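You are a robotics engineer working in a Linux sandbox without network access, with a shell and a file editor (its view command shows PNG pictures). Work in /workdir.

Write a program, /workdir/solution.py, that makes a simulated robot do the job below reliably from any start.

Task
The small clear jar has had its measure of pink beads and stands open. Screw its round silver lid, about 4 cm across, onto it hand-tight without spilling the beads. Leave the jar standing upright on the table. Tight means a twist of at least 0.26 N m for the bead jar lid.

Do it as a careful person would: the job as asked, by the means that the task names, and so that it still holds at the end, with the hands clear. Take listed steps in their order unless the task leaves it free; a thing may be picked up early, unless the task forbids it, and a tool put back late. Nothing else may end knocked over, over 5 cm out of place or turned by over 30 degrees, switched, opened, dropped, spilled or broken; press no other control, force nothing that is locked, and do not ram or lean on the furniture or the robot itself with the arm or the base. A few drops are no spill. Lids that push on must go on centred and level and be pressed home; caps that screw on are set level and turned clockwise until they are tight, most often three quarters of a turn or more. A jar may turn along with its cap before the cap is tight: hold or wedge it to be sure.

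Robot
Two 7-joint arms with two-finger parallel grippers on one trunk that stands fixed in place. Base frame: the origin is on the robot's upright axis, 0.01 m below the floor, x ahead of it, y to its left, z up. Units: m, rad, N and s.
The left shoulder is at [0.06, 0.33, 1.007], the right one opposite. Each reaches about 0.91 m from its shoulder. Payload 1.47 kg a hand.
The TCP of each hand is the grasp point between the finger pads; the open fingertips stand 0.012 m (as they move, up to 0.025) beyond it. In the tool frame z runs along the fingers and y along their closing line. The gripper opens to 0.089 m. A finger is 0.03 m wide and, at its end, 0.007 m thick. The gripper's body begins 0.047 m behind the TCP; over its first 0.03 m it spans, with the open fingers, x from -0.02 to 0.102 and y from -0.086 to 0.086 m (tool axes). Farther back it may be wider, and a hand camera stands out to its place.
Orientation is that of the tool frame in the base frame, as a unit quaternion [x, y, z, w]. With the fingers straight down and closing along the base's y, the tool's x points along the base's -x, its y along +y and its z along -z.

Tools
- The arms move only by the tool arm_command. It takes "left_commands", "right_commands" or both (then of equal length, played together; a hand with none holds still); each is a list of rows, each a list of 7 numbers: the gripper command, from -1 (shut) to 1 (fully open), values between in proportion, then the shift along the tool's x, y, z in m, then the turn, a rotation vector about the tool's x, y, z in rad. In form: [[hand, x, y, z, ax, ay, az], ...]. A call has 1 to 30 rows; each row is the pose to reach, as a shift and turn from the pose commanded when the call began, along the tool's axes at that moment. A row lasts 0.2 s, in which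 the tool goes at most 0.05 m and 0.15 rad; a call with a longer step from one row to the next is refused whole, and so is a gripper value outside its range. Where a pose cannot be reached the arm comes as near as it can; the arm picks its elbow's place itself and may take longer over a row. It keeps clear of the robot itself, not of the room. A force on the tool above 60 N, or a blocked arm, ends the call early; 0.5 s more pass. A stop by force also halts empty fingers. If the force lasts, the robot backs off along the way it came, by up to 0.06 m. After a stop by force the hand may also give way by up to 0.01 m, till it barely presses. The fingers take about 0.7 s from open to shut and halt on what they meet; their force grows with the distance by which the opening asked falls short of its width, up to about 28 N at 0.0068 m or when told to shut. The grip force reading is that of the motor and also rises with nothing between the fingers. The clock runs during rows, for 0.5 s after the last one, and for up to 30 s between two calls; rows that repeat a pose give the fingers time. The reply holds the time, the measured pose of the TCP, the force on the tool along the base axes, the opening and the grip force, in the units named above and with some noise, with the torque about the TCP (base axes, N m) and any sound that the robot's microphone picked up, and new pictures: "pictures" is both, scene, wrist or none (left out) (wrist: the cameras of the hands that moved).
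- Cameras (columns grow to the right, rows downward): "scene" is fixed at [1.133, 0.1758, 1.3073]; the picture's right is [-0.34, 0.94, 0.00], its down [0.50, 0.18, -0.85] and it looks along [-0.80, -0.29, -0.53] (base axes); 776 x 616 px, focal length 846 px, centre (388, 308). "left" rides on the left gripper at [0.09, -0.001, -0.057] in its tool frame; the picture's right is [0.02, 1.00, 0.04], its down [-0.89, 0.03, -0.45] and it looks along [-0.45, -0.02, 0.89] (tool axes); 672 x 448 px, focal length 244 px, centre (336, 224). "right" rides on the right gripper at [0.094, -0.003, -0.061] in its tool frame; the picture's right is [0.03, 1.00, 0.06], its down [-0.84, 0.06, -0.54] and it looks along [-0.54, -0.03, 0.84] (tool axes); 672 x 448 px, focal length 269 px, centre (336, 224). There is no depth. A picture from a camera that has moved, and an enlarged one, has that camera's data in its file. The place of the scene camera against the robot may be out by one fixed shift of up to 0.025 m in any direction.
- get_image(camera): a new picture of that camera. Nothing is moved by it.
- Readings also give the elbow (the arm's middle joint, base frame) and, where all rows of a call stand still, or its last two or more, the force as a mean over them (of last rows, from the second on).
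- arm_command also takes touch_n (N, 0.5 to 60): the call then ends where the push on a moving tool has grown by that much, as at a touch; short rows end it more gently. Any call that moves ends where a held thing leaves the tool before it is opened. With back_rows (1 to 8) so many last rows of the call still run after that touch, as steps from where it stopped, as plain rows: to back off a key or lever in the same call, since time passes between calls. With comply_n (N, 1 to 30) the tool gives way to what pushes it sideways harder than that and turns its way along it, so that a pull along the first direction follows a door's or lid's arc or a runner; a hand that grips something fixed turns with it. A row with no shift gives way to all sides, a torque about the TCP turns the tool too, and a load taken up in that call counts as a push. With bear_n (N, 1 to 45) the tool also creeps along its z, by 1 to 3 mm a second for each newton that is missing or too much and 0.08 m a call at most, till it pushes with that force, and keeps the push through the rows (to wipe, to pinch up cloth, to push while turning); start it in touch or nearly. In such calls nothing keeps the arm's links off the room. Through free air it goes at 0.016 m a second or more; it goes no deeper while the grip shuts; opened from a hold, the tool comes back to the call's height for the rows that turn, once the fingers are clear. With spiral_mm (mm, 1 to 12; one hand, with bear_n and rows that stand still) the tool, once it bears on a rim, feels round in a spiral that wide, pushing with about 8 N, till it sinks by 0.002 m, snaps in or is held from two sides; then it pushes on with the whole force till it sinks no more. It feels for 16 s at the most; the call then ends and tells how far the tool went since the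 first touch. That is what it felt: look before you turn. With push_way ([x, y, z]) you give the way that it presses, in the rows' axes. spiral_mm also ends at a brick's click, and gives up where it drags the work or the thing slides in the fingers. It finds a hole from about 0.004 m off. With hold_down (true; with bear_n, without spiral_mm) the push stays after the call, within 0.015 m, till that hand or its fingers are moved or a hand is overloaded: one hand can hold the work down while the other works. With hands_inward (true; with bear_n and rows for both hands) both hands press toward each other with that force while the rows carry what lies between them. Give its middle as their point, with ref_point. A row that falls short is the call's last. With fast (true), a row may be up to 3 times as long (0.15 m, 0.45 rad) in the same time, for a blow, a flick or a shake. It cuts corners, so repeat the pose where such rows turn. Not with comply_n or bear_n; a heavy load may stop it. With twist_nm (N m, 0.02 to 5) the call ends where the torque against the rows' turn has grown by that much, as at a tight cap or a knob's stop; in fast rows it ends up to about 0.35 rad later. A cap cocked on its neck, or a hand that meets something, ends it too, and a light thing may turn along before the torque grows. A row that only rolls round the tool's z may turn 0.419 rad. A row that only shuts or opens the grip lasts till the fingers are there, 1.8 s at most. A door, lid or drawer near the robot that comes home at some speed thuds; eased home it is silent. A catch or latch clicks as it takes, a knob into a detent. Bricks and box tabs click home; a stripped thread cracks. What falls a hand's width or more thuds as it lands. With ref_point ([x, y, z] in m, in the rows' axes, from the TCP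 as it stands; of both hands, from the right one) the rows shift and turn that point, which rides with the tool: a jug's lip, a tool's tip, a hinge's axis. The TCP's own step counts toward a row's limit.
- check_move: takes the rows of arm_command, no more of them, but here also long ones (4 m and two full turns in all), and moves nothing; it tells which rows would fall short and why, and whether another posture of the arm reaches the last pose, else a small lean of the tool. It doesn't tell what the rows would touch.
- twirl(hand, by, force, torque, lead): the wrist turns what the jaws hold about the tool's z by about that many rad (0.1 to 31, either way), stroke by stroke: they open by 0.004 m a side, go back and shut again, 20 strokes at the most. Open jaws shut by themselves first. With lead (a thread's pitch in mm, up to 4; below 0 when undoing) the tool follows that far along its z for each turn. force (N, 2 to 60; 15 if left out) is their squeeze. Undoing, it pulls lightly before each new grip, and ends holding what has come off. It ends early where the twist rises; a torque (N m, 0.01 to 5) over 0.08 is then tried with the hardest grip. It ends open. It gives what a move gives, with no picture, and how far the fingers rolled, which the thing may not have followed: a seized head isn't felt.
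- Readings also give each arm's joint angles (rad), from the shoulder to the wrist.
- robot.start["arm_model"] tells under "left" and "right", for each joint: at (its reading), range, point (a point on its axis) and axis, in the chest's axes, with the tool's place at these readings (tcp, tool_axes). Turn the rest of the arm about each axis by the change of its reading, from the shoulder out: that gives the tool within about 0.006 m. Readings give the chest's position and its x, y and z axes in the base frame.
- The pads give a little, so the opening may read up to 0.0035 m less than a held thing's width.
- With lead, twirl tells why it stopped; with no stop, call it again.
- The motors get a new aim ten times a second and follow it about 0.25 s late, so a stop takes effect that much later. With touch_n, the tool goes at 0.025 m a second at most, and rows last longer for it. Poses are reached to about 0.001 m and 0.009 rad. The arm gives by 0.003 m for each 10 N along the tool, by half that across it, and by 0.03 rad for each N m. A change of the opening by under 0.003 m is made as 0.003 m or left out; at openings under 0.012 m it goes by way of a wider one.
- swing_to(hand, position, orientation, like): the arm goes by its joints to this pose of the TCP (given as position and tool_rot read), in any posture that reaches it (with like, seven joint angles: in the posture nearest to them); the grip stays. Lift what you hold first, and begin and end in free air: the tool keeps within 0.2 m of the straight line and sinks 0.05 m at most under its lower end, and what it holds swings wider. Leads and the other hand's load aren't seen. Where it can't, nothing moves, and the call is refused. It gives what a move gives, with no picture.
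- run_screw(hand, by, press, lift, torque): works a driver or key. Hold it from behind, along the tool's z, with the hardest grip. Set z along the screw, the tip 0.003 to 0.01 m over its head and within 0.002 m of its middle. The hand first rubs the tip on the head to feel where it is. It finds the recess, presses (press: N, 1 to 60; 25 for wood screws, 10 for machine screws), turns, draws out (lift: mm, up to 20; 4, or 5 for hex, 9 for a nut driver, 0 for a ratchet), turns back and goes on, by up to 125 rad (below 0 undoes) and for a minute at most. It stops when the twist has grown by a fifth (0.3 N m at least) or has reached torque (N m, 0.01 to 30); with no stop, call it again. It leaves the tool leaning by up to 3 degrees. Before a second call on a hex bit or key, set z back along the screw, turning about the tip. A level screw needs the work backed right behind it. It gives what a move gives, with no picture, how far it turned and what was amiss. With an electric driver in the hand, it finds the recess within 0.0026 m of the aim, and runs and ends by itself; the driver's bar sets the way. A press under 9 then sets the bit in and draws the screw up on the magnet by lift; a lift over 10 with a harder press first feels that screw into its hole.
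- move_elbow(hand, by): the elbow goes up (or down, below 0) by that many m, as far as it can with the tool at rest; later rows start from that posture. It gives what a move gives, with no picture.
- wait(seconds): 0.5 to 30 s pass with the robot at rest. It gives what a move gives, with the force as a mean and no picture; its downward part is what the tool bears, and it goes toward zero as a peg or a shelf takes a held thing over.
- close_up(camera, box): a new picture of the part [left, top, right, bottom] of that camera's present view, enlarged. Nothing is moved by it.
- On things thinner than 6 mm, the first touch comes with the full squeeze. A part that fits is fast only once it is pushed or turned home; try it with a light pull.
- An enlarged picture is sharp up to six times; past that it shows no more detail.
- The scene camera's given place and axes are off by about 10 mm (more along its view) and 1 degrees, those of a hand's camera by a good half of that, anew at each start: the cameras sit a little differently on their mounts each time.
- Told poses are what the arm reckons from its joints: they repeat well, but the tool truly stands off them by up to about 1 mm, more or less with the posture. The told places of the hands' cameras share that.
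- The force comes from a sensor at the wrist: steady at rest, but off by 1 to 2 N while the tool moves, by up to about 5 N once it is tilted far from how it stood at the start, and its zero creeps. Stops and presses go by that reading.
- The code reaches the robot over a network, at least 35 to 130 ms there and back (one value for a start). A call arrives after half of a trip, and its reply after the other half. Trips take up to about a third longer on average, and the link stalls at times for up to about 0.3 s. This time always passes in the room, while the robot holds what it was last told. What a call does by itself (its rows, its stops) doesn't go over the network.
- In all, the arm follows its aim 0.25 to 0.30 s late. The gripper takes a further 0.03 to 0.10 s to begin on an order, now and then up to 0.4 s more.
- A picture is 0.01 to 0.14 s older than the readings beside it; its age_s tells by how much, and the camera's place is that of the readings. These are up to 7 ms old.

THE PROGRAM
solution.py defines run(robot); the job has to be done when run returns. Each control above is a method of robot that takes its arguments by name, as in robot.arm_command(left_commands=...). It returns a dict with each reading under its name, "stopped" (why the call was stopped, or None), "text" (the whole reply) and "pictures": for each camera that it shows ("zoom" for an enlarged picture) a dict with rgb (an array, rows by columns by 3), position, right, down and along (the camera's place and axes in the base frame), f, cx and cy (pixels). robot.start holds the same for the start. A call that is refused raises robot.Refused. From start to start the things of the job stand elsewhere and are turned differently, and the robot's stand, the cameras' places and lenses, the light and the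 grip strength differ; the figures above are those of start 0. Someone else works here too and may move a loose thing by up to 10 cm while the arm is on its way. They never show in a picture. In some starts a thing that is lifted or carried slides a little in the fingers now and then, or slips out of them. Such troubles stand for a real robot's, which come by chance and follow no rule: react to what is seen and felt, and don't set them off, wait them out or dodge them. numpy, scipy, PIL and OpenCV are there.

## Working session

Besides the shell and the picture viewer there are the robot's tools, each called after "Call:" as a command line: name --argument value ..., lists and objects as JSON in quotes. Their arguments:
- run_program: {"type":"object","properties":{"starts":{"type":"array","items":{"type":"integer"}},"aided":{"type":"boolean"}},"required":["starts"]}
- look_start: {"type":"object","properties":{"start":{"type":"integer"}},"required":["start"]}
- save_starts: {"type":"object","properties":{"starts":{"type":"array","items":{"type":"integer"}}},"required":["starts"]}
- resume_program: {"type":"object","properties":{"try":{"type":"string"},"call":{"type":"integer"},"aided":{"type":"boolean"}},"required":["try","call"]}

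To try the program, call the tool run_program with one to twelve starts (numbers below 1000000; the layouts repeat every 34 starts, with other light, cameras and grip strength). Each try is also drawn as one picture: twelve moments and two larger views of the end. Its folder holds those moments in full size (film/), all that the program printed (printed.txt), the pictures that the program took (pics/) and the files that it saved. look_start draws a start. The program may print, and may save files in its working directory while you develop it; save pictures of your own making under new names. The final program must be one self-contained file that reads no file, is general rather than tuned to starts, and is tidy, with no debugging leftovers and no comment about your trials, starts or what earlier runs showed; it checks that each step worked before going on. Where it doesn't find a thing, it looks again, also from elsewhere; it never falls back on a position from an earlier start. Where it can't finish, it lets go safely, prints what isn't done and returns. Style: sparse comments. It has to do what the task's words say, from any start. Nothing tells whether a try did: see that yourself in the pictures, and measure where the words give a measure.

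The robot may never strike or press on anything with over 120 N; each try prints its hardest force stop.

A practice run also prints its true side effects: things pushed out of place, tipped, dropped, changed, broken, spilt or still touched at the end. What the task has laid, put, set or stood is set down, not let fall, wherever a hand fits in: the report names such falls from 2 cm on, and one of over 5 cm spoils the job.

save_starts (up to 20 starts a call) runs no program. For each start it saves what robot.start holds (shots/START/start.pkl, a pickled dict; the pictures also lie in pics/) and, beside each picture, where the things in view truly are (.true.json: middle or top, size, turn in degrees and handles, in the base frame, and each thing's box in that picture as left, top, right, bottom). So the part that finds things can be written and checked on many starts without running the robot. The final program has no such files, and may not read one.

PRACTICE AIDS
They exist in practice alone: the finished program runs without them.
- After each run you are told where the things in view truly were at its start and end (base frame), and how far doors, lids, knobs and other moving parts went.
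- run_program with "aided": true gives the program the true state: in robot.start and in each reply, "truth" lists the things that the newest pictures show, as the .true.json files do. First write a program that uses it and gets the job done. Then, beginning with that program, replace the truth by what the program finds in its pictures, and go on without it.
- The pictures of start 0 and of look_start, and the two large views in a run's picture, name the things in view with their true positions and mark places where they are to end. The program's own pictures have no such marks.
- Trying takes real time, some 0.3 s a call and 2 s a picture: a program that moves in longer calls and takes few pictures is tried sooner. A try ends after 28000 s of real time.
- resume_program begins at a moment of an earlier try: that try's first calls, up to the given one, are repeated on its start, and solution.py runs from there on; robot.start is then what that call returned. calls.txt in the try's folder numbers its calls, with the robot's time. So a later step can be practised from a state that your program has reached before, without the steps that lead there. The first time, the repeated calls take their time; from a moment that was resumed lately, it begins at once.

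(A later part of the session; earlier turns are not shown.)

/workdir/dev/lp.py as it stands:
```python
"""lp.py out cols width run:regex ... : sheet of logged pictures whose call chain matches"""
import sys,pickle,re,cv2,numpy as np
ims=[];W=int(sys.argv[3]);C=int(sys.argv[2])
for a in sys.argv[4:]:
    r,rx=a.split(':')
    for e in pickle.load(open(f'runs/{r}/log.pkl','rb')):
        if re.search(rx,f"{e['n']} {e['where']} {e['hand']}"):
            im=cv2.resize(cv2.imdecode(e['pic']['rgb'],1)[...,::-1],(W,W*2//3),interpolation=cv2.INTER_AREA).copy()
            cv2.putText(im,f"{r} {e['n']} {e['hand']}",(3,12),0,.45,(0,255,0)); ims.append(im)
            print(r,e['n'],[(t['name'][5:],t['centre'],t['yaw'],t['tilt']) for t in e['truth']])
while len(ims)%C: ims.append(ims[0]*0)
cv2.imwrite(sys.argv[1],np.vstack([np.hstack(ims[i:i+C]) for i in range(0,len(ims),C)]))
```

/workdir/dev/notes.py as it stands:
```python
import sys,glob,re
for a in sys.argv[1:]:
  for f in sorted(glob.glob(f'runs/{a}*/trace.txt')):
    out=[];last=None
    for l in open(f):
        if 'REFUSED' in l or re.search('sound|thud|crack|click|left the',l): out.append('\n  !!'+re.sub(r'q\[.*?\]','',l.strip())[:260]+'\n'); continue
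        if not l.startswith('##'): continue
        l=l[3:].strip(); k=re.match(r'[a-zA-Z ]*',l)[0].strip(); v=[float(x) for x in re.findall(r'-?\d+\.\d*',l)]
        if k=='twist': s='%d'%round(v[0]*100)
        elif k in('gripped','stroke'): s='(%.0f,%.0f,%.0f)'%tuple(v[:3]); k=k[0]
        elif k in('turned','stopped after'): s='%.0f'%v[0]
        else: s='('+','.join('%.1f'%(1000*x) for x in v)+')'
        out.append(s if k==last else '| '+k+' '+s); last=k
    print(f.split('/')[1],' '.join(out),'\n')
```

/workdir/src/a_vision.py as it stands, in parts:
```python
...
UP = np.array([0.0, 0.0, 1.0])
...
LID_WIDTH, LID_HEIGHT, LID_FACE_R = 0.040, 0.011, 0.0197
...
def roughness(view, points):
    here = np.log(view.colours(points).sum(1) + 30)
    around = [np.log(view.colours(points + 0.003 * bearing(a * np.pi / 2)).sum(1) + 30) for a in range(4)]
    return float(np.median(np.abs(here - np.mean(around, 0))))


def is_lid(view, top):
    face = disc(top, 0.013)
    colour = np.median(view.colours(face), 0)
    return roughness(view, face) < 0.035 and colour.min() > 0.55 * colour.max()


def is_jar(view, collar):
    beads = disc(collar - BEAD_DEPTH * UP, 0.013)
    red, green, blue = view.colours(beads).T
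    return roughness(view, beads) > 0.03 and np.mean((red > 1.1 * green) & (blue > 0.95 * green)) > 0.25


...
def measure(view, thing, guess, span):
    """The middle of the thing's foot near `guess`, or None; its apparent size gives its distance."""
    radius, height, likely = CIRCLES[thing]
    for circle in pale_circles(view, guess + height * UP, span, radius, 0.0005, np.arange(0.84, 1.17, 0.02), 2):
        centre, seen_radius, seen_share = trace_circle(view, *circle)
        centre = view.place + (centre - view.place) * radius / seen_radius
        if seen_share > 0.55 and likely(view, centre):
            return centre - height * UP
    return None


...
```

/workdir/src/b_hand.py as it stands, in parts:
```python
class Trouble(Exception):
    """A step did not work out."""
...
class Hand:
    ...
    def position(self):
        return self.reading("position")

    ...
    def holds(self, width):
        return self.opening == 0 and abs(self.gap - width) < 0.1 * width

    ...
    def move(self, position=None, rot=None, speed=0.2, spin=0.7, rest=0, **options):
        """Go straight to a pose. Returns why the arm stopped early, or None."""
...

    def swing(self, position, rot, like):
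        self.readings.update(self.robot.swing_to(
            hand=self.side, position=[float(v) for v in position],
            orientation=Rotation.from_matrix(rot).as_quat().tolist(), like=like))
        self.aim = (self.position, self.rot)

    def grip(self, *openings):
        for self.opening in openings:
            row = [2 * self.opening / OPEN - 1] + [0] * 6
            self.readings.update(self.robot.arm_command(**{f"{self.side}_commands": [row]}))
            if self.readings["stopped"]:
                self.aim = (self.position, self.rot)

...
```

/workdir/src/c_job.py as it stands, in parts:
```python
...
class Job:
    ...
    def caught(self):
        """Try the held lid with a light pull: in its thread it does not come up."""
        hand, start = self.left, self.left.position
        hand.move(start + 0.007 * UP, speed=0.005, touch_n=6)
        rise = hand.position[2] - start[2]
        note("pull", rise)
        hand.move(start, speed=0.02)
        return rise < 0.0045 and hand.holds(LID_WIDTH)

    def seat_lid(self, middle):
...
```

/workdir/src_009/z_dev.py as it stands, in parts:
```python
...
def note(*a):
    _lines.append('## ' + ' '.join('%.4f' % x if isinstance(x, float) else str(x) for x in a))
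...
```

```bash
cd /workdir && python3 dev/notes.py 019 | cut -c1-700; for n in 43 46 47 50; do grep 'jar lid' runs/019_start$n/trace.txt | tail -1; done; grep -B1 -A1 'shift_jar>measure' runs/019_start44/trace.txt | grep -v '^--' | sed -E 's/q\[[^]]*\]//' | cut -c1-230 | head -40
```

```text
019_start40 | lid in hand (0.1,1.0,-0.1) | touch (-0.4,0.3,4.4) | pull (2.2) | g (-1,0,1) | s (1,-2,1) | g (-0,0,1) | s (1,-2,2) | g (-1,0,0) | stopped after 269 | twist 29 44 56 | turned 271 
  !!102 work>put_back>swing swing_to REFUSED it found no way there; nothing moved
 

019_start41 | lid in hand (1.3,0.0,1.3) | touch (-0.4,0.2,4.4) | pull (0.8) | g (-2,2,1) | s (-3,1,1) | g (-4,2,1) | s (-2,-0,2) | g (-2,1,2) | stopped after 269 | twist 29 44 68 | turned 271 

019_start42 | lid in hand (1.0,0.4,1.3) | touch (-0.2,0.0,4.3) | pull (2.3) | g (-3,1,2) | s (-3,1,2) | g (-3,2,1) | s (-3,1,2) | g (-2,1,1) | stopped after 269 | twist 15 34 50 59 | turned 273 

019_start43 | lid in hand (1.6,-0.1,-3.0) | touch (-0.3,0.1,8.8) | pull (2.7) | g (-2,1,1) | s (-0,-2,1) | g (-2,1,1) | s (0,-2,-0) | g (-2,1,1) | stopped after 251 | twist 2 16 17 17 19 20 20 21 22 24 24 26 26 28 29 30 31 32 33 33 33 32 33 32 32 49 64 | turned 274 

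019_start44 | lid in hand (0.1,-0.3,0.1) | touch (0.0,-0.1,4.4) | pull (3.1) | g (-2,2,2) | s (-1,1,2) | g (-3,2,2) | s (-2,1,3) | g (-3,2,2) | stopped after 252 | twist 11 13 13 14 14 16 16 18 18 18 20 19 21 21 22 23 21 23 22 22 22 22 47 55 | turned 272 

019_start45 | lid in hand (2.0,0.3,1.0) | touch (-0.3,-0.2,4.6) | pull (2.2) | g (-3,2,2) | s (-1,-4,2) | g (-3,1,3) | s (-2,-1,3) | g (-3,1,2) | stopped after 272 | twist 32 58 | turned 273 

019_start46 | lid in hand (1.2,0.3,0.6) | touch (0.0,-0.3,4.3) | pull (2.8) | g (-0,0,2) | s (0,-1,2) | g (0,0,1) | s (1,-2,1) | g (-0,1,2) | stopped after 259 | twist 3 11 12 11 13 14 14 15 14 14 11 14 13 14 26 43 45 45 45 52 55 | turned 277 

019_start47 | lid in hand (-0.4,-0.3,0.2) | touch (-0.0,-0.2,3.4) | pull (2.6) | g (-3,1,2) | s (-4,2,3) | g (-3,1,1) | s (-3,2,1) | g (-3,1,2) | stopped after 270 | twist 2 26 43 67 | turned 274 

019_start48 | lid in hand (1.1,-0.4,-2.1) | touch (-0.1,-0.2,6.3) | pull (3.9) | g (-2,1,1) | s (1,-3,2) | g (-2,1,1) | s (2,-3,2) | g (-3,1,2) | stopped after 261 | twist 11 11 12 12 11 11 11 11 21 41 61 | turned 270 

019_start49 | lid in hand (1.4,-0.5,1.1) | touch (0.3,0.1,-0.0) (-1.0,-0.1,4.4) | pull (1.7) | g (-4,1,2) | s (-2,0,2) | g (-3,1,2) | s (-2,0,2) | g (-3,1,2) | stopped after 269 | twist 22 44 63 | turned 271 

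019_start50 | lid in hand (1.0,0.3,0.6) | touch (-0.2,-0.3,4.7) | pull (2.3) | g (-3,1,1) | s (-4,1,2) | g (-3,1,1) | s (-3,0,3) | g (-3,1,1) | stopped after 249 | twist 4 15 16 17 17 19 20 21 22 23 24 24 26 27 28 29 30 31 32 33 33 30 33 34 33 33 34 57 | turned 273 

019_start51 | lid in hand (1.0,-0.2,0.5) | touch (-0.0,0.2,4.5) | pull (2.1) | g (-2,2,1) | s (-3,2,1) | g (-3,1,2) | s (-3,2,2) | g (-2,1,1) | stopped after 250 | twist 11 16 16 19 19 19 21 22 23 25 26 27 26 29 29 29 31 31 33 34 34 33 34 34 33 34 48 64 | turned 274 

130 work>put_back>refind>measure>look>picture right jar [0.574, -0.025, 0.779] yaw 115.0 tilt 0 jar lid [0.574, -0.025, 0.806] yaw 62.0 tilt 0
120 work>put_back>refind>measure>look>picture right jar [0.764, -0.102, 0.784] yaw -112.0 tilt 0 jar lid [0.764, -0.102, 0.811] yaw 39.0 tilt 0
105 work>put_back>refind>measure>look>picture right jar [0.726, 0.032, 0.789] yaw 161.0 tilt 0 jar lid [0.726, 0.032, 0.816] yaw 56.0 tilt 0
123 work>put_back>refind>measure>look>picture right jar [0.748, -0.092, 0.799] yaw 127.0 tilt 0 jar lid [0.748, -0.092, 0.826] yaw 45.0 tilt 0
43 work>bring_lid>move l t64.4 p[0.6346,-0.0163,0.7859] yaw26.3 F[-0.3,0.2,-0.3] Tz0.01 g0.0404  
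44 work>bring_lid>shift_jar>measure>look>picture right jar [0.593, -0.1, 0.785] yaw -137.0 tilt 0 jar lid [0.633, -0.017, 0.767] yaw -41.0 tilt 0
   measure open jar [ 0.5949 -0.0989  0.7563] -> None
105 work>bring_lid>shift_jar>grip r t148.3 p[0.5828,-0.0957,0.7832] yaw26.5 F[-2.0,1.5,0.1] Tz-0.34 g0.046  
106 work>bring_lid>shift_jar>measure>look>picture right jar [0.591, -0.091, 0.785] yaw -139.0 tilt 0 jar lid [0.633, -0.017, 0.767] yaw 15.0 tilt 0
   measure open jar [ 0.593  -0.09    0.7559] -> None
167 work>bring_lid>shift_jar>grip r t231.4 p[0.583,-0.0947,0.7842] yaw26.4 F[-2.2,1.8,0.1] Tz-0.38 g0.0464  
168 work>bring_lid>shift_jar>measure>look>picture right jar [0.591, -0.091, 0.785] yaw -141.0 tilt 0 jar lid [0.633, -0.017, 0.767] yaw 73.0 tilt 0
   measure open jar [ 0.593  -0.09    0.7562] -> None
229 work>bring_lid>shift_jar>grip r t314.6 p[0.5832,-0.0947,0.7844] yaw26.4 F[-1.8,1.8,0.4] Tz-0.37 g0.0467  
230 work>bring_lid>shift_jar>measure>look>picture right jar [0.591, -0.091, 0.785] yaw -143.0 tilt 0 jar lid [0.633, -0.017, 0.767] yaw 129.0 tilt 0
   measure open jar [ 0.593  -0.09    0.7561] -> None
291 work>bring_lid>shift_jar>grip r t398.3 p[0.5832,-0.0944,0.7846] yaw26.7 F[-1.7,1.5,-0.1] Tz-0.31 g0.0472  
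292 work>bring_lid>shift_jar>measure>look>picture right jar [0.591, -0.091, 0.785] yaw -146.0 tilt 0 jar lid [0.633, -0.017, 0.767] yaw -175.0 tilt 0
   measure open jar [ 0.593  -0.09    0.7559] -> None
353 work>bring_lid>shift_jar>grip r t483.6 p[0.5825,-0.0955,0.7843] yaw26.5 F[-2.0,1.5,-0.3] Tz-0.35 g0.0476  
354 work>bring_lid>shift_jar>measure>look>picture right jar [0.592, -0.091, 0.785] yaw -149.0 tilt 0 jar lid [0.633, -0.018, 0.766] yaw -119.0 tilt 0
   measure open jar [ 0.593  -0.09    0.7559] -> None
415 work>bring_lid>shift_jar>grip r t568.3 p[0.5826,-0.095,0.7845] yaw26.7 F[-1.3,1.2,-0.5] Tz-0.26 g0.0476  
416 work>bring_lid>shift_jar>measure>look>picture right jar [0.59, -0.091, 0.785] yaw -152.0 tilt 0 jar lid [0.633, -0.017, 0.767] yaw -62.0 tilt 0
   measure open jar [ 0.593  -0.09    0.7563] -> [ 0.5922 -0.0899  0.7575]
```

```bash
cd /workdir && cat dev/tm.py; python3 dev/lp.py dev/s.png 3 500 '019_start44:^(44|106|416) |hold_jar' | head -8; grep 'caught' runs/019_start48/trace.txt | sed -E 's/q\[[^]]*\]//' | cut -c1-200
```

```text
"""replay logged measures: errors against truth, and the margins of the tests"""
import pickle,glob,sys
exec(open('src/a_vision.py').read())
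np.set_printoptions(precision=1,suppress=True,linewidth=200)
rows={}
for f in sorted(sum([glob.glob(f'runs/{a}*/log.pkl') for a in sys.argv[1:]],[])):
    for e in pickle.load(open(f,'rb')):
        for m in e.get('m',[]):
            tr={t['name']:t for t in e['truth']}
            name='bead jar lid' if m['thing']=='lid' else 'bead jar'
            if name not in tr: continue
            t=np.array(tr[name]['centre'])-UP*(0.0055 if m['thing']=='lid' else 0.029)
            if np.linalg.norm(t-m['guess'])>m['span']+0.005: continue
            pic=dict(e['pic']); pic['rgb']=cv2.imdecode(pic['rgb'],1); v=View(pic); v.place,v.axes=m['place'],m['axes']
            radius,height,likely=CIRCLES[m['thing']]
            cs=pale_circles(v,m['guess']+height*UP,m['span'],radius,0.0005,np.arange(0.84,1.17,0.02),2)
            c,r,sh=trace_circle(v,*cs[0]); c=v.place+(c-v.place)*radius/r
            if m['thing']=='open jar':
                b=disc(c-BEAD_DEPTH*UP,0.013); R,G,B=v.colours(b).T; x=(roughness(v,b),np.mean((R>1.1*G)&(B>.97*G)))
            else:
                b=disc(c,0.013); col=np.median(v.colours(b),0); x=(roughness(v,b),col.min()/col.max())
            err=1000*(c-height*UP-t)
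            ok=measure(v,m['thing'],m['guess'],m['span']) is not None
            if not ok: print('FAIL',f,e['n'],m['thing'],e['hand'],err,'share %.2f rough %.3f col %.2f'%(sh,*x))
            rows.setdefault((m['thing'],e['hand'],e['where'].replace('>measure>look>picture','')),[]).append([*err,100*sh,1000*x[0],100*x[1]])
for k,r in sorted(rows.items()):
    r=np.array(r); print(k,len(r),'mean',r.mean(0)[:3],'sd',r.std(0)[:3],'min',r.min(0)[3:],'max',r.max(0)[3:])
019_start44 26 [('jar', [0.593, -0.101, 0.785], -137.0, 0), ('jar lid', [0.693, 0.037, 0.762], -92.0, 0)]
019_start44 28 [('jar', [0.593, -0.101, 0.785], -137.0, 0), ('jar lid', [0.693, 0.037, 0.762], -92.0, 0)]
019_start44 30 [('jar', [0.593, -0.101, 0.785], -137.0, 0), ('jar lid', [0.693, 0.037, 0.762], -92.0, 0)]
019_start44 44 [('jar', [0.593, -0.1, 0.785], -137.0, 0), ('jar lid', [0.633, -0.017, 0.767], -41.0, 0)]
019_start44 83 [('jar', [0.591, -0.155, 0.785], -139.0, 0), ('jar lid', [0.634, -0.017, 0.762], -42.0, 0)]
019_start44 85 [('jar', [0.591, -0.155, 0.785], -139.0, 0), ('jar lid', [0.634, -0.017, 0.762], -42.0, 0)]
019_start44 87 [('jar', [0.591, -0.155, 0.785], -139.0, 0), ('jar lid', [0.634, -0.017, 0.762], -42.0, 0)]
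019_start44 106 [('jar', [0.591, -0.091, 0.785], -139.0, 0), ('jar lid', [0.633, -0.017, 0.767], 15.0, 0)]
56 work>seat_lid>caught>move l t83.8 p[0.6033,-0.0769,0.8429] yaw-16.2 F[-0.2,-0.1,-2.8] Tz0.0 g0.0404  stopped in row 7 (left hand): the force on the tool changed by as much as was asked; the command
57 work>seat_lid>caught>move l t84.7 p[0.6029,-0.0761,0.8407] yaw-16.1 F[0.1,-0.7,2.6] Tz0.01 g0.0404  
```

View /workdir/dev/s.png

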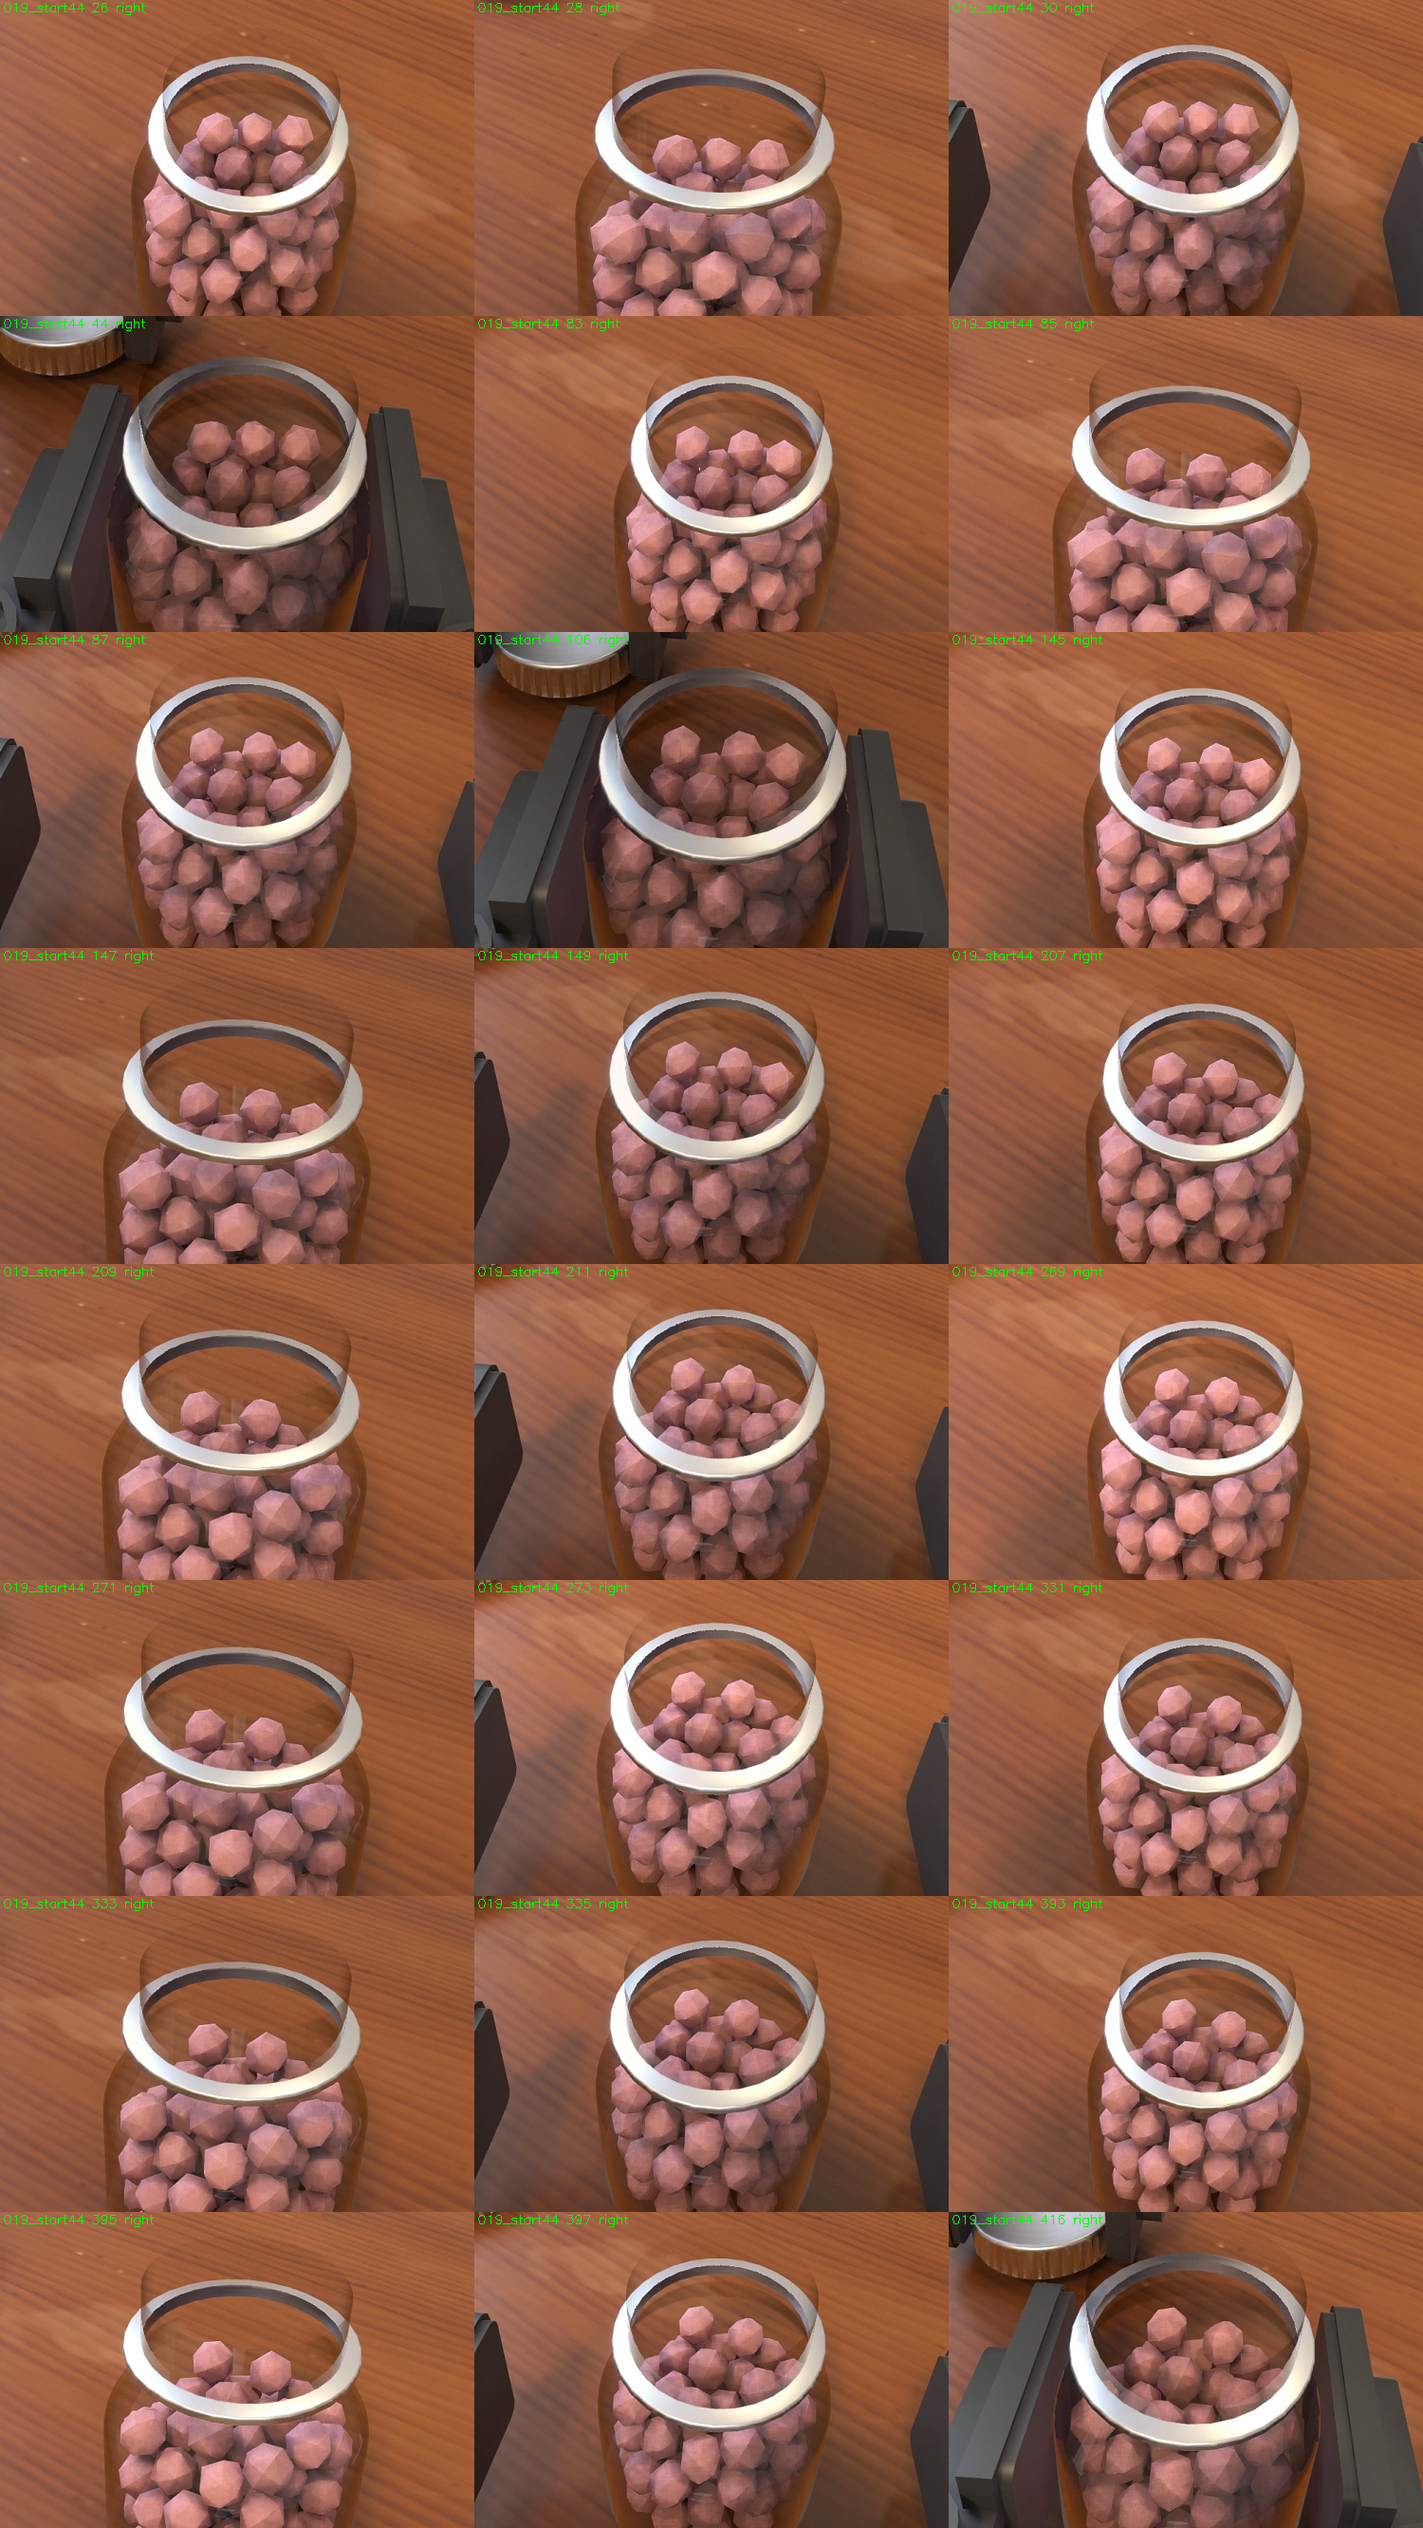

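```bash
cd /workdir && sed -i 's/B>.97\*G/B>.95*G/' dev/tm.py && python3 dev/tm.py 019 014 012 011 | cut -c1-220
```

```text
FAIL runs/014_start17/log.pkl 52 lid right [-0.3  0.8 -1.3] share 0.31 rough 0.009 col 0.96
FAIL runs/019_start44/log.pkl 44 open jar right [1.9 1.2 0.4] share 0.97 rough 0.262 col 0.12
FAIL runs/019_start44/log.pkl 106 open jar right [2.4 0.7 1.2] share 0.93 rough 0.238 col 0.17
FAIL runs/019_start44/log.pkl 168 open jar right [1.8 1.5 1.3] share 0.90 rough 0.224 col 0.18
FAIL runs/019_start44/log.pkl 230 open jar right [2.1 1.3 1.2] share 0.92 rough 0.231 col 0.20
FAIL runs/019_start44/log.pkl 292 open jar right [1.5 1.3 1.1] share 0.91 rough 0.242 col 0.24
FAIL runs/019_start44/log.pkl 354 open jar right [1.4 1.1 1.5] share 0.92 rough 0.239 col 0.24
('closed jar', 'right', 'let_go') 4 mean [ 0.9  0.7 -0.3] sd [0.5 0.3 0.2] min [85.8  3.  86.8] max [90.   6.  98.9]
('closed jar', 'right', 'put_back') 3 mean [ 1.1 -0.3  2.4] sd [0.6 0.8 0.6] min [86.7  3.4 82. ] max [94.2  4.6 94.6]
('closed jar', 'right', 'put_back>take_jar') 4 mean [ 1.1  0.3 -0.5] sd [0.4 0.1 0.6] min [63.3 11.8 85. ] max [95.  15.3 93.9]
('closed jar', 'right', 'put_back>take_jar>refind') 4 mean [1.1 0.1 1. ] sd [0.2 0.2 0.5] min [93.3  5.  85.1] max [100.   10.   93.2]
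('closed jar', 'right', 'work>hold_jar') 6 mean [ 0.2  1.  -0.3] sd [0.4 0.4 0.1] min [90.   2.7 95.7] max [92.5  3.  96.6]
('closed jar', 'right', 'work>put_back>refind') 20 mean [0.  0.  2.7] sd [1.  1.  1.1] min [90.   2.  84.9] max [100.    7.7  97.8]
('closed jar', 'right', 'work>put_back>take_jar') 20 mean [ 0.8  0.8 -0.6] sd [0.6 0.8 0.4] min [58.3  6.5 84.9] max [100.   21.1  98.1]
('closed jar', 'right', 'work>put_back>take_jar>refind') 20 mean [1.  0.6 1. ] sd [0.6 0.7 0.5] min [90.8  4.3 84.2] max [100.   11.5  97.3]
('closed jar', 'right', 'work>survey>search') 3 mean [-1.4 -2.2  2.7] sd [0.3 1.6 1.3] min [99.2  2.9 90.9] max [100.    5.8  94.9]
('lid', 'left', 'pick_lid') 15 mean [ 1.5 -0.5  0.1] sd [0.5 0.5 0.3] min [76.7  6.5 78.6] max [100.   19.5  94.6]
('lid', 'left', 'pick_lid>lid_in_hand') 10 mean [ 0.1  0.3 -1.2] sd [1.2 0.6 0.5] min [60.   8.5 81.5] max [75.8 18.7 93.6]
('lid', 'left', 'pick_lid>refind') 15 mean [ 0.7 -0.1 -0.3] sd [0.7 0.6 0.6] min [89.2  5.  80.2] max [100.   12.4  94.5]
('lid', 'left', 'seat_lid>lid_in_hand') 4 mean [-2.4 -1.  -3.2] sd [0.3 0.6 0.5] min [74.2  4.5 83.4] max [80.8  8.1 92.8]
('lid', 'left', 'survey>search') 10 mean [-0.8  1.7  3. ] sd [1.5 1.4 1.8] min [99.2  2.7 77.7] max [100.   10.5  95.1]
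('lid', 'left', 'work>fetch_jar>search') 27 mean [-3.7 11.6 10.5] sd [2.2 3.2 3.4] min [98.3  3.  85. ] max [100.   12.7  98. ]
('lid', 'left', 'work>pick_lid>pinch_lid') 31 mean [ 1.3 -0.7  0. ] sd [0.4 0.5 0.6] min [76.7  4.1 70.5] max [100.   15.5  97.5]
('lid', 'left', 'work>pick_lid>refind') 27 mean [ 0.5 -0.2 -0.4] sd [0.4 0.5 0.6] min [92.5  4.2 77.6] max [100.   12.1  98.5]
('lid', 'left', 'work>pick_lid>refind>search') 1 mean [0.9 0.6 0.2] sd [0. 0. 0.] min [97.5 12.4 74.2] max [97.5 12.4 74.2]
('lid', 'left', 'work>survey>search') 28 mean [0.  1.8 3.5] sd [1.6 1.9 1.5] min [99.2  1.6 77.7] max [100.    8.7  98.9]
('lid', 'right', 'measure>look>picture') 10 mean [ 1.9  1.1 -1.2] sd [0.5 1.2 0.5] min [74.2  5.4 88.9] max [81.7 11.5 98. ]
('lid', 'right', 'seat_lid') 4 mean [ 1.7  1.4 -1.2] sd [0.6 0.5 0.3] min [75.   6.6 86.3] max [80.8 10.4 98.3]
('lid', 'right', 'work>bring_lid') 12 mean [ 2.1  1.  -1.3] sd [0.5 0.6 0.5] min [71.7  5.3 87.6] max [86.7 11.  98.9]
('lid', 'right', 'work>screw>lid_on_jar') 10 mean [0.3 0.7 0.2] sd [0.4 0.6 1.2] min [82.5  2.6 88. ] max [90.8  6.4 99.2]
('lid', 'right', 'work>seat_lid') 10 mean [ 1.5  1.2 -1.3] sd [0.9 0.7 1.7] min [30.8  5.1 87.4] max [85.8  9.9 97.6]
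('lid', 'right', 'work>seat_lid>lid_on_jar') 8 mean [ 1.4  1.2 -0.6] sd [0.6 0.6 1.3] min [74.2  5.6 88.6] max [80.   9.7 98.3]
('open jar', 'left', 'measure>look>picture') 6 mean [-0.   0.8  0.8] sd [0.9 0.5 1. ] min [ 80.8 203.7  79. ] max [100.  261.1  82. ]
('open jar', 'left', 'seat_lid') 4 mean [0.1 0.4 0.6] sd [0.7 0.7 0.4] min [ 92.5 191.2  75.7] max [100.  242.9  91.7]
('open jar', 'left', 'survey>search') 1 mean [1.  1.4 1.4] sd [0. 0. 0.] min [ 94.2 280.7 100. ] max [ 94.2 280.7 100. ]
('open jar', 'right', 'fetch_jar>take_jar') 10 mean [ 0.6  0.2 -0.1] sd [0.9 0.6 0.7] min [ 60.8 168.2 100. ] max [100.  282.7 100. ]
('open jar', 'right', 'fetch_jar>take_jar>refind') 10 mean [ 0.7  0.  -0. ] sd [0.9 0.6 0.7] min [ 84.2 151.6  98.7] max [ 99.2 302.  100. ]
('open jar', 'right', 'hold_jar') 30 mean [1.6 0.9 1. ] sd [0.5 1.  0.7] min [ 89.2 189.9  63.7] max [100.  297.   92.7]
('open jar', 'right', 'measure>look>picture') 10 mean [1.9 1.2 1. ] sd [0.6 1.2 0.6] min [ 99.2 204.   52. ] max [100.  251.3  83.3]
('open jar', 'right', 'seat_lid') 4 mean [1.7 1.1 1. ] sd [0.4 0.4 0.4] min [ 98.3 211.2  67.7] max [100.  256.9  77. ]
('open jar', 'right', 'survey>search') 9 mean [ 0.1 -0.3  1. ] sd [1.9 1.  2.7] min [ 98.3 172.4  75.7] max [100.  297.4  94. ]
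('open jar', 'right', 'work>bring_lid>shift_jar') 18 mean [1.7 0.9 1. ] sd [0.4 0.4 0.4] min [ 87.5 208.1  12.3] max [ 97.5 264.7  93.3]
('open jar', 'right', 'work>fetch_jar>take_jar') 28 mean [0.5 0.7 0.1] sd [0.6 0.8 0.4] min [ 73.3 166.2  99.7] max [100.  328.1 100. ]
('open jar', 'right', 'work>fetch_jar>take_jar>refind') 28 mean [0.7 0.4 0.1] sd [0.8 1.  0.5] min [ 83.3 163.2  95. ] max [100.  339.6 100. ]
('open jar', 'right', 'work>hold_jar') 84 mean [1.5 0.8 0.9] sd [0.6 0.6 1.2] min [ 87.5 175.2  34.3] max [100.  303.6  98.3]
('open jar', 'right', 'work>seat_lid>shift_jar') 10 mean [1.  1.2 1.1] sd [0.5 0.5 1.6] min [ 87.5 184.1  65. ] max [ 92.5 257.8  87.7]
('open jar', 'right', 'work>survey>search') 28 mean [-0.2 -0.7 -0.3] sd [1.6 1.5 2.9] min [ 95.8 177.6  60. ] max [100. 327. 100.]
```

```bash
cd /workdir && python3 - <<'E'
import json,glob
from collections import Counter,defaultdict
import numpy as np
c=defaultdict(list)
for n in range(60):
    seen={}
    for f in glob.glob(f'shots/{n}/pics/*.true.json'):
        d=json.load(open(f))
        things=d if isinstance(d,list) else d.get('things',d)
        for t in things: seen[t['name']]=t
    for k,t in seen.items(): c[k].append(t.get('centre') or t.get('top'))
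np.set_printoptions(precision=2,suppress=True)
for k,v in sorted(c.items(),key=lambda kv:-len(kv[1])):
    v=np.array([x for x in v if x]); 
    if len(v): print(k,len(v),v.min(0),v.max(0))
E
grep -B6 -A3 REFUSED runs/019_start40/trace.txt | cut -c1-220; cat dev/tv.py | head -40
```

```text
bead jar 60 [ 0.54 -0.39  0.78] [0.8  0.17 0.8 ]
bead jar lid 55 [ 0.64 -0.06  0.76] [0.73 0.16 0.78]
envelope 6 [ 0.74 -0.58  0.75] [ 0.87 -0.43  0.77]
blank kraft card cover 2 [0.72 0.54 0.77] [0.83 0.58 0.79]
word sticker 2 [ 0.91 -0.37  0.76] [ 0.91 -0.3   0.78]
pink envelope flap 2 [ 0.78 -0.59  0.76] [ 0.79 -0.57  0.78]
card trimming 1 [0.67 0.62 0.77] [0.67 0.62 0.77]
blank kraft card 1 [0.72 0.58 0.77] [0.72 0.58 0.77]
cutting mat 1 [0.94 0.25 0.76] [0.94 0.25 0.76]
yellow bloom sticker 1 [0.91 0.07 0.78] [0.91 0.07 0.78]
striped card cover 1 [0.92 0.08 0.78] [0.92 0.08 0.78]
striped card 1 [0.92 0.07 0.76] [0.92 0.07 0.76]
sticker sheet 1 [ 0.91 -0.36  0.78] [ 0.91 -0.36  0.78]
96 work>let_go>release_jar>grip r t140.0 p[0.5918,-0.0843,0.7969] yaw26.5 F[-2.6,0.3,-0.6] Tz-0.18 g0.0556 q[-0.6,1.8,1.0,2.2,-0.6,-1.3,-1.2] 
97 work>let_go>release_jar>grip r t141.2 p[0.5918,-0.0843,0.7969] yaw26.5 F[-2.4,0.3,-0.6] Tz-0.17 g0.0883 q[-0.6,1.8,1.0,2.2,-0.6,-1.3,-1.2] 
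98 work>let_go>release_jar>rise>move r t142.8 p[0.5914,-0.0847,0.8781] yaw26.4 F[-2.2,-0.2,-0.7] Tz-0.11 g0.0883 q[-0.6,1.6,1.2,2.3,-0.4,-1.3,-1.3] 
99 work>let_go>release_jar>rise>move r t143.9 p[0.591,-0.0841,0.9688] yaw26.5 F[-2.3,0.0,-0.4] Tz-0.13 g0.0883 q[-0.7,1.5,1.4,2.4,-0.1,-1.3,-1.4] 
100 work>let_go>release_jar>grip r t144.7 p[0.591,-0.0838,0.9683] yaw26.5 F[-2.2,-0.1,-0.5] Tz-0.11 g0.0883 q[-0.7,1.5,1.4,2.4,-0.1,-1.3,-1.4] 
101 work>let_go>swing r t148.7 p[0.4194,-0.3959,1.0205] yaw0.0 F[0.2,0.3,-0.1] Tz0.01 g0.0883 q[-0.2,-0.2,0.0,2.1,-0.0,1.4,-0.2] 
102 work>put_back>swing swing_to REFUSED it found no way there; nothing moved
103 let_go>release_lid>grip l t149.6 p[0.4196,0.3962,1.0201] yaw0.0 F[-0.5,-0.5,-0.4] Tz-0.01 g0.0888 q[-0.2,-0.2,0.0,2.1,-0.0,1.4,-0.2] 
104 let_go>swing l t150.4 p[0.4196,0.3962,1.0201] yaw0.0 F[-0.2,-0.2,-0.2] Tz0.0 g0.0888 q[-0.2,-0.2,0.0,2.1,-0.0,1.4,-0.2] 
105 let_go>release_jar>grip r t151.1 p[0.4192,-0.3958,1.0201] yaw0.1 F[0.2,0.4,-0.1] Tz0.01 g0.0883 q[-0.2,-0.2,0.0,2.1,-0.0,1.4,-0.2] 
import sys,glob,pickle,json,time
sys.path.insert(0,'src')
from a_vision import *
np.set_printoptions(precision=1,suppress=True,linewidth=190)
def truth(st):
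    T={}
    for k in (st%34,st%34+34):
        for f in glob.glob(f'shots/{k}/pics/*.true.json'):
            for t in json.load(open(f))['things']: T[t['name']]=t
    z=T['bead jar']['foot_top_z'][0]
    return z,at_height(T['bead jar']['centre'],z+COLLAR_HEIGHT),(at_height(T['bead jar lid']['centre'],z+LID_HEIGHT) if 'bead jar lid' in T else None)
def cview(l,e):
    v=View(l['pic']);v.place=v.place+v.axes@e[0];v.axes=v.axes@e[1];return v
if __name__=='__main__':
  tiles=[]
  for f in sorted(glob.glob('runs/00[78]_*/log.pkl')):
    st=int(f.split('start')[1].split('/')[0]);log=pickle.load(open(f,'rb'));z,jar,lid=truth(st)
    E={};q=[]
    for l in log:
        if l['tag'] in('start','fingers'): E[l['hand']]=a=mount_error(View(l['pic']),l['p'],l['R'],l['gap']);q.append(round(a[2],2))
    if '007' in f:
        if st!=19: continue
        for l in log:
            if l['tag'] in('jar','lid'):
                t=jar if l['tag']=='jar' else lid;v=cview(l,E[l['hand']]);m=measure(v,l['tag'],t,0.015)
                print(l['tag'],None if m is None else (m-t)*1000,'dist %.3f'%np.linalg.norm(t-v.place),'rough %.3f'%roughness(v,disc(t-(l['tag']=='jar')*.022*UP,.013)),'share %.2f'%trace_circle(v,m,ROUND[l['tag']][0])[2])
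        continue
    V=[cview(l,E[l['hand']]) for l in log if l['tag']=='survey'];out=[]
    for th,t in(('jar',jar),('lid',lid)):
        for v in V:
            c=candidates(v,th,np.array([.6,-.1,.76]),.45)
            out.append(f"{th} {len(c)} {(c[0]-t)[:2]*1000 if c and t is not None else None}")
    p,n=front_edge(V,np.array([.62,-.05,z]))
    print(st,q,*out,'edge %.3f %.1f'%(p[0],np.degrees(azimuth(n))),sep=' | ')
    for v in V:
        I=v.rgb.astype(np.uint8)[...,::-1].copy()
        for s in np.arange(-.5,.5,.04):
            u=v.pixel(p+s*np.cross(UP,n));cv2.circle(I,(int(u[0]),int(u[1])),3,(0,255,0),-1)
        tiles.append(cv2.resize(I,(372,248),interpolation=cv2.INTER_AREA))
  cv2.imwrite('dev/s.png',np.vstack([np.hstack(tiles[i:i+4]) for i in range(0,len(tiles),4)]))
```

```bash
cd /workdir && cat > dev/moved.py <<'E'
"""was the jar or the lid moved before it was first taken?"""
import pickle,glob,sys,numpy as np
for f in sorted(sum([glob.glob(f'runs/{a}*/log.pkl') for a in sys.argv[1:]],[])):
    L=pickle.load(open(f,'rb'))
    for name,stop in(('bead jar','take_jar>measure'),('bead jar lid','pinch_lid')):
        P=[]
        for e in L:
            P+=[t['centre'] for t in e['truth'] if t['name']==name]
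            if stop in e['where']: break
        if P and np.ptp(P,axis=0).max()>0.002: print(f,name,P[0],P[-1])
E
python3 dev/moved.py 014 015 016 017 019
python3 - <<'E'
p='/workdir/src/b_hand.py'; s=open(p).read()
old=s[s.index('    def swing(self'):s.index('    def grip(self')]
new='''    def swing(self, position, rot, like):
        for higher in (0.0, 0.015, 0.03):
            with suppress(self.robot.Refused):
                self.readings.update(self.robot.swing_to(
                    hand=self.side, position=(position + higher * UP).tolist(),
                    orientation=Rotation.from_matrix(rot).as_quat().tolist(), like=like))
                self.aim = (self.position, self.rot)
                return
        raise Trouble(f"the {self.side} arm finds no way")

'''
s=s.replace(old,new); open(p,'w').write(s)
p='/workdir/src/a_vision.py'; s=open(p).read()
s=s.replace("(blue > 0.95 * green)","(blue > 0.8 * green)").replace("roughness(view, face) < 0.035","roughness(view, face) < 0.05").replace("seen_share > 0.55","seen_share > 0.5")
open(p,'w').write(s)
p='/workdir/src/c_job.py'; s=open(p).read()
s=s.replace('''        hand.move(start + 0.007 * UP, speed=0.005, touch_n=6)
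        rise = hand.position[2] - start[2]
        note("pull", rise)
        hand.move(start, speed=0.02)
        return rise < 0.0045 and hand.holds(LID_WIDTH)
''','''        held_back = hand.move(start + 0.007 * UP, speed=0.005, touch_n=6) or hand.position[2] < start[2] + 0.0045
        note("pull", hand.position[2] - start[2])
        hand.move(start, speed=0.02)
        return bool(held_back) and hand.holds(LID_WIDTH)
''')
open(p,'w').write(s)
E
sed -i 's/B>.95\*G/B>.8*G/' dev/tm.py; python3 dev/tm.py 019 | grep -E 'FAIL|open jar' | cut -c1-220; sh dev/mk.sh
```

```text
('open jar', 'right', 'work>bring_lid>shift_jar') 18 mean [1.7 0.9 1. ] sd [0.4 0.4 0.4] min [ 87.5 208.1  69.3] max [ 97.5 264.7  94. ]
('open jar', 'right', 'work>fetch_jar>take_jar') 18 mean [0.6 0.6 0.1] sd [0.5 0.6 0.4] min [ 73.3 166.2 100. ] max [ 99.2 284.1 100. ]
('open jar', 'right', 'work>fetch_jar>take_jar>refind') 18 mean [0.7 0.  0.2] sd [0.5 0.4 0.4] min [ 83.3 165.5  99.7] max [100.  297.9 100. ]
('open jar', 'right', 'work>hold_jar') 54 mean [1.7 0.8 0.8] sd [0.5 0.6 0.6] min [ 91.7 175.2  74.3] max [100.  284.6  96. ]
('open jar', 'right', 'work>survey>search') 18 mean [-0.6 -1.1 -1. ] sd [1.4 1.4 2.7] min [ 97.5 177.6  80.3] max [100.  285.2 100. ]
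```

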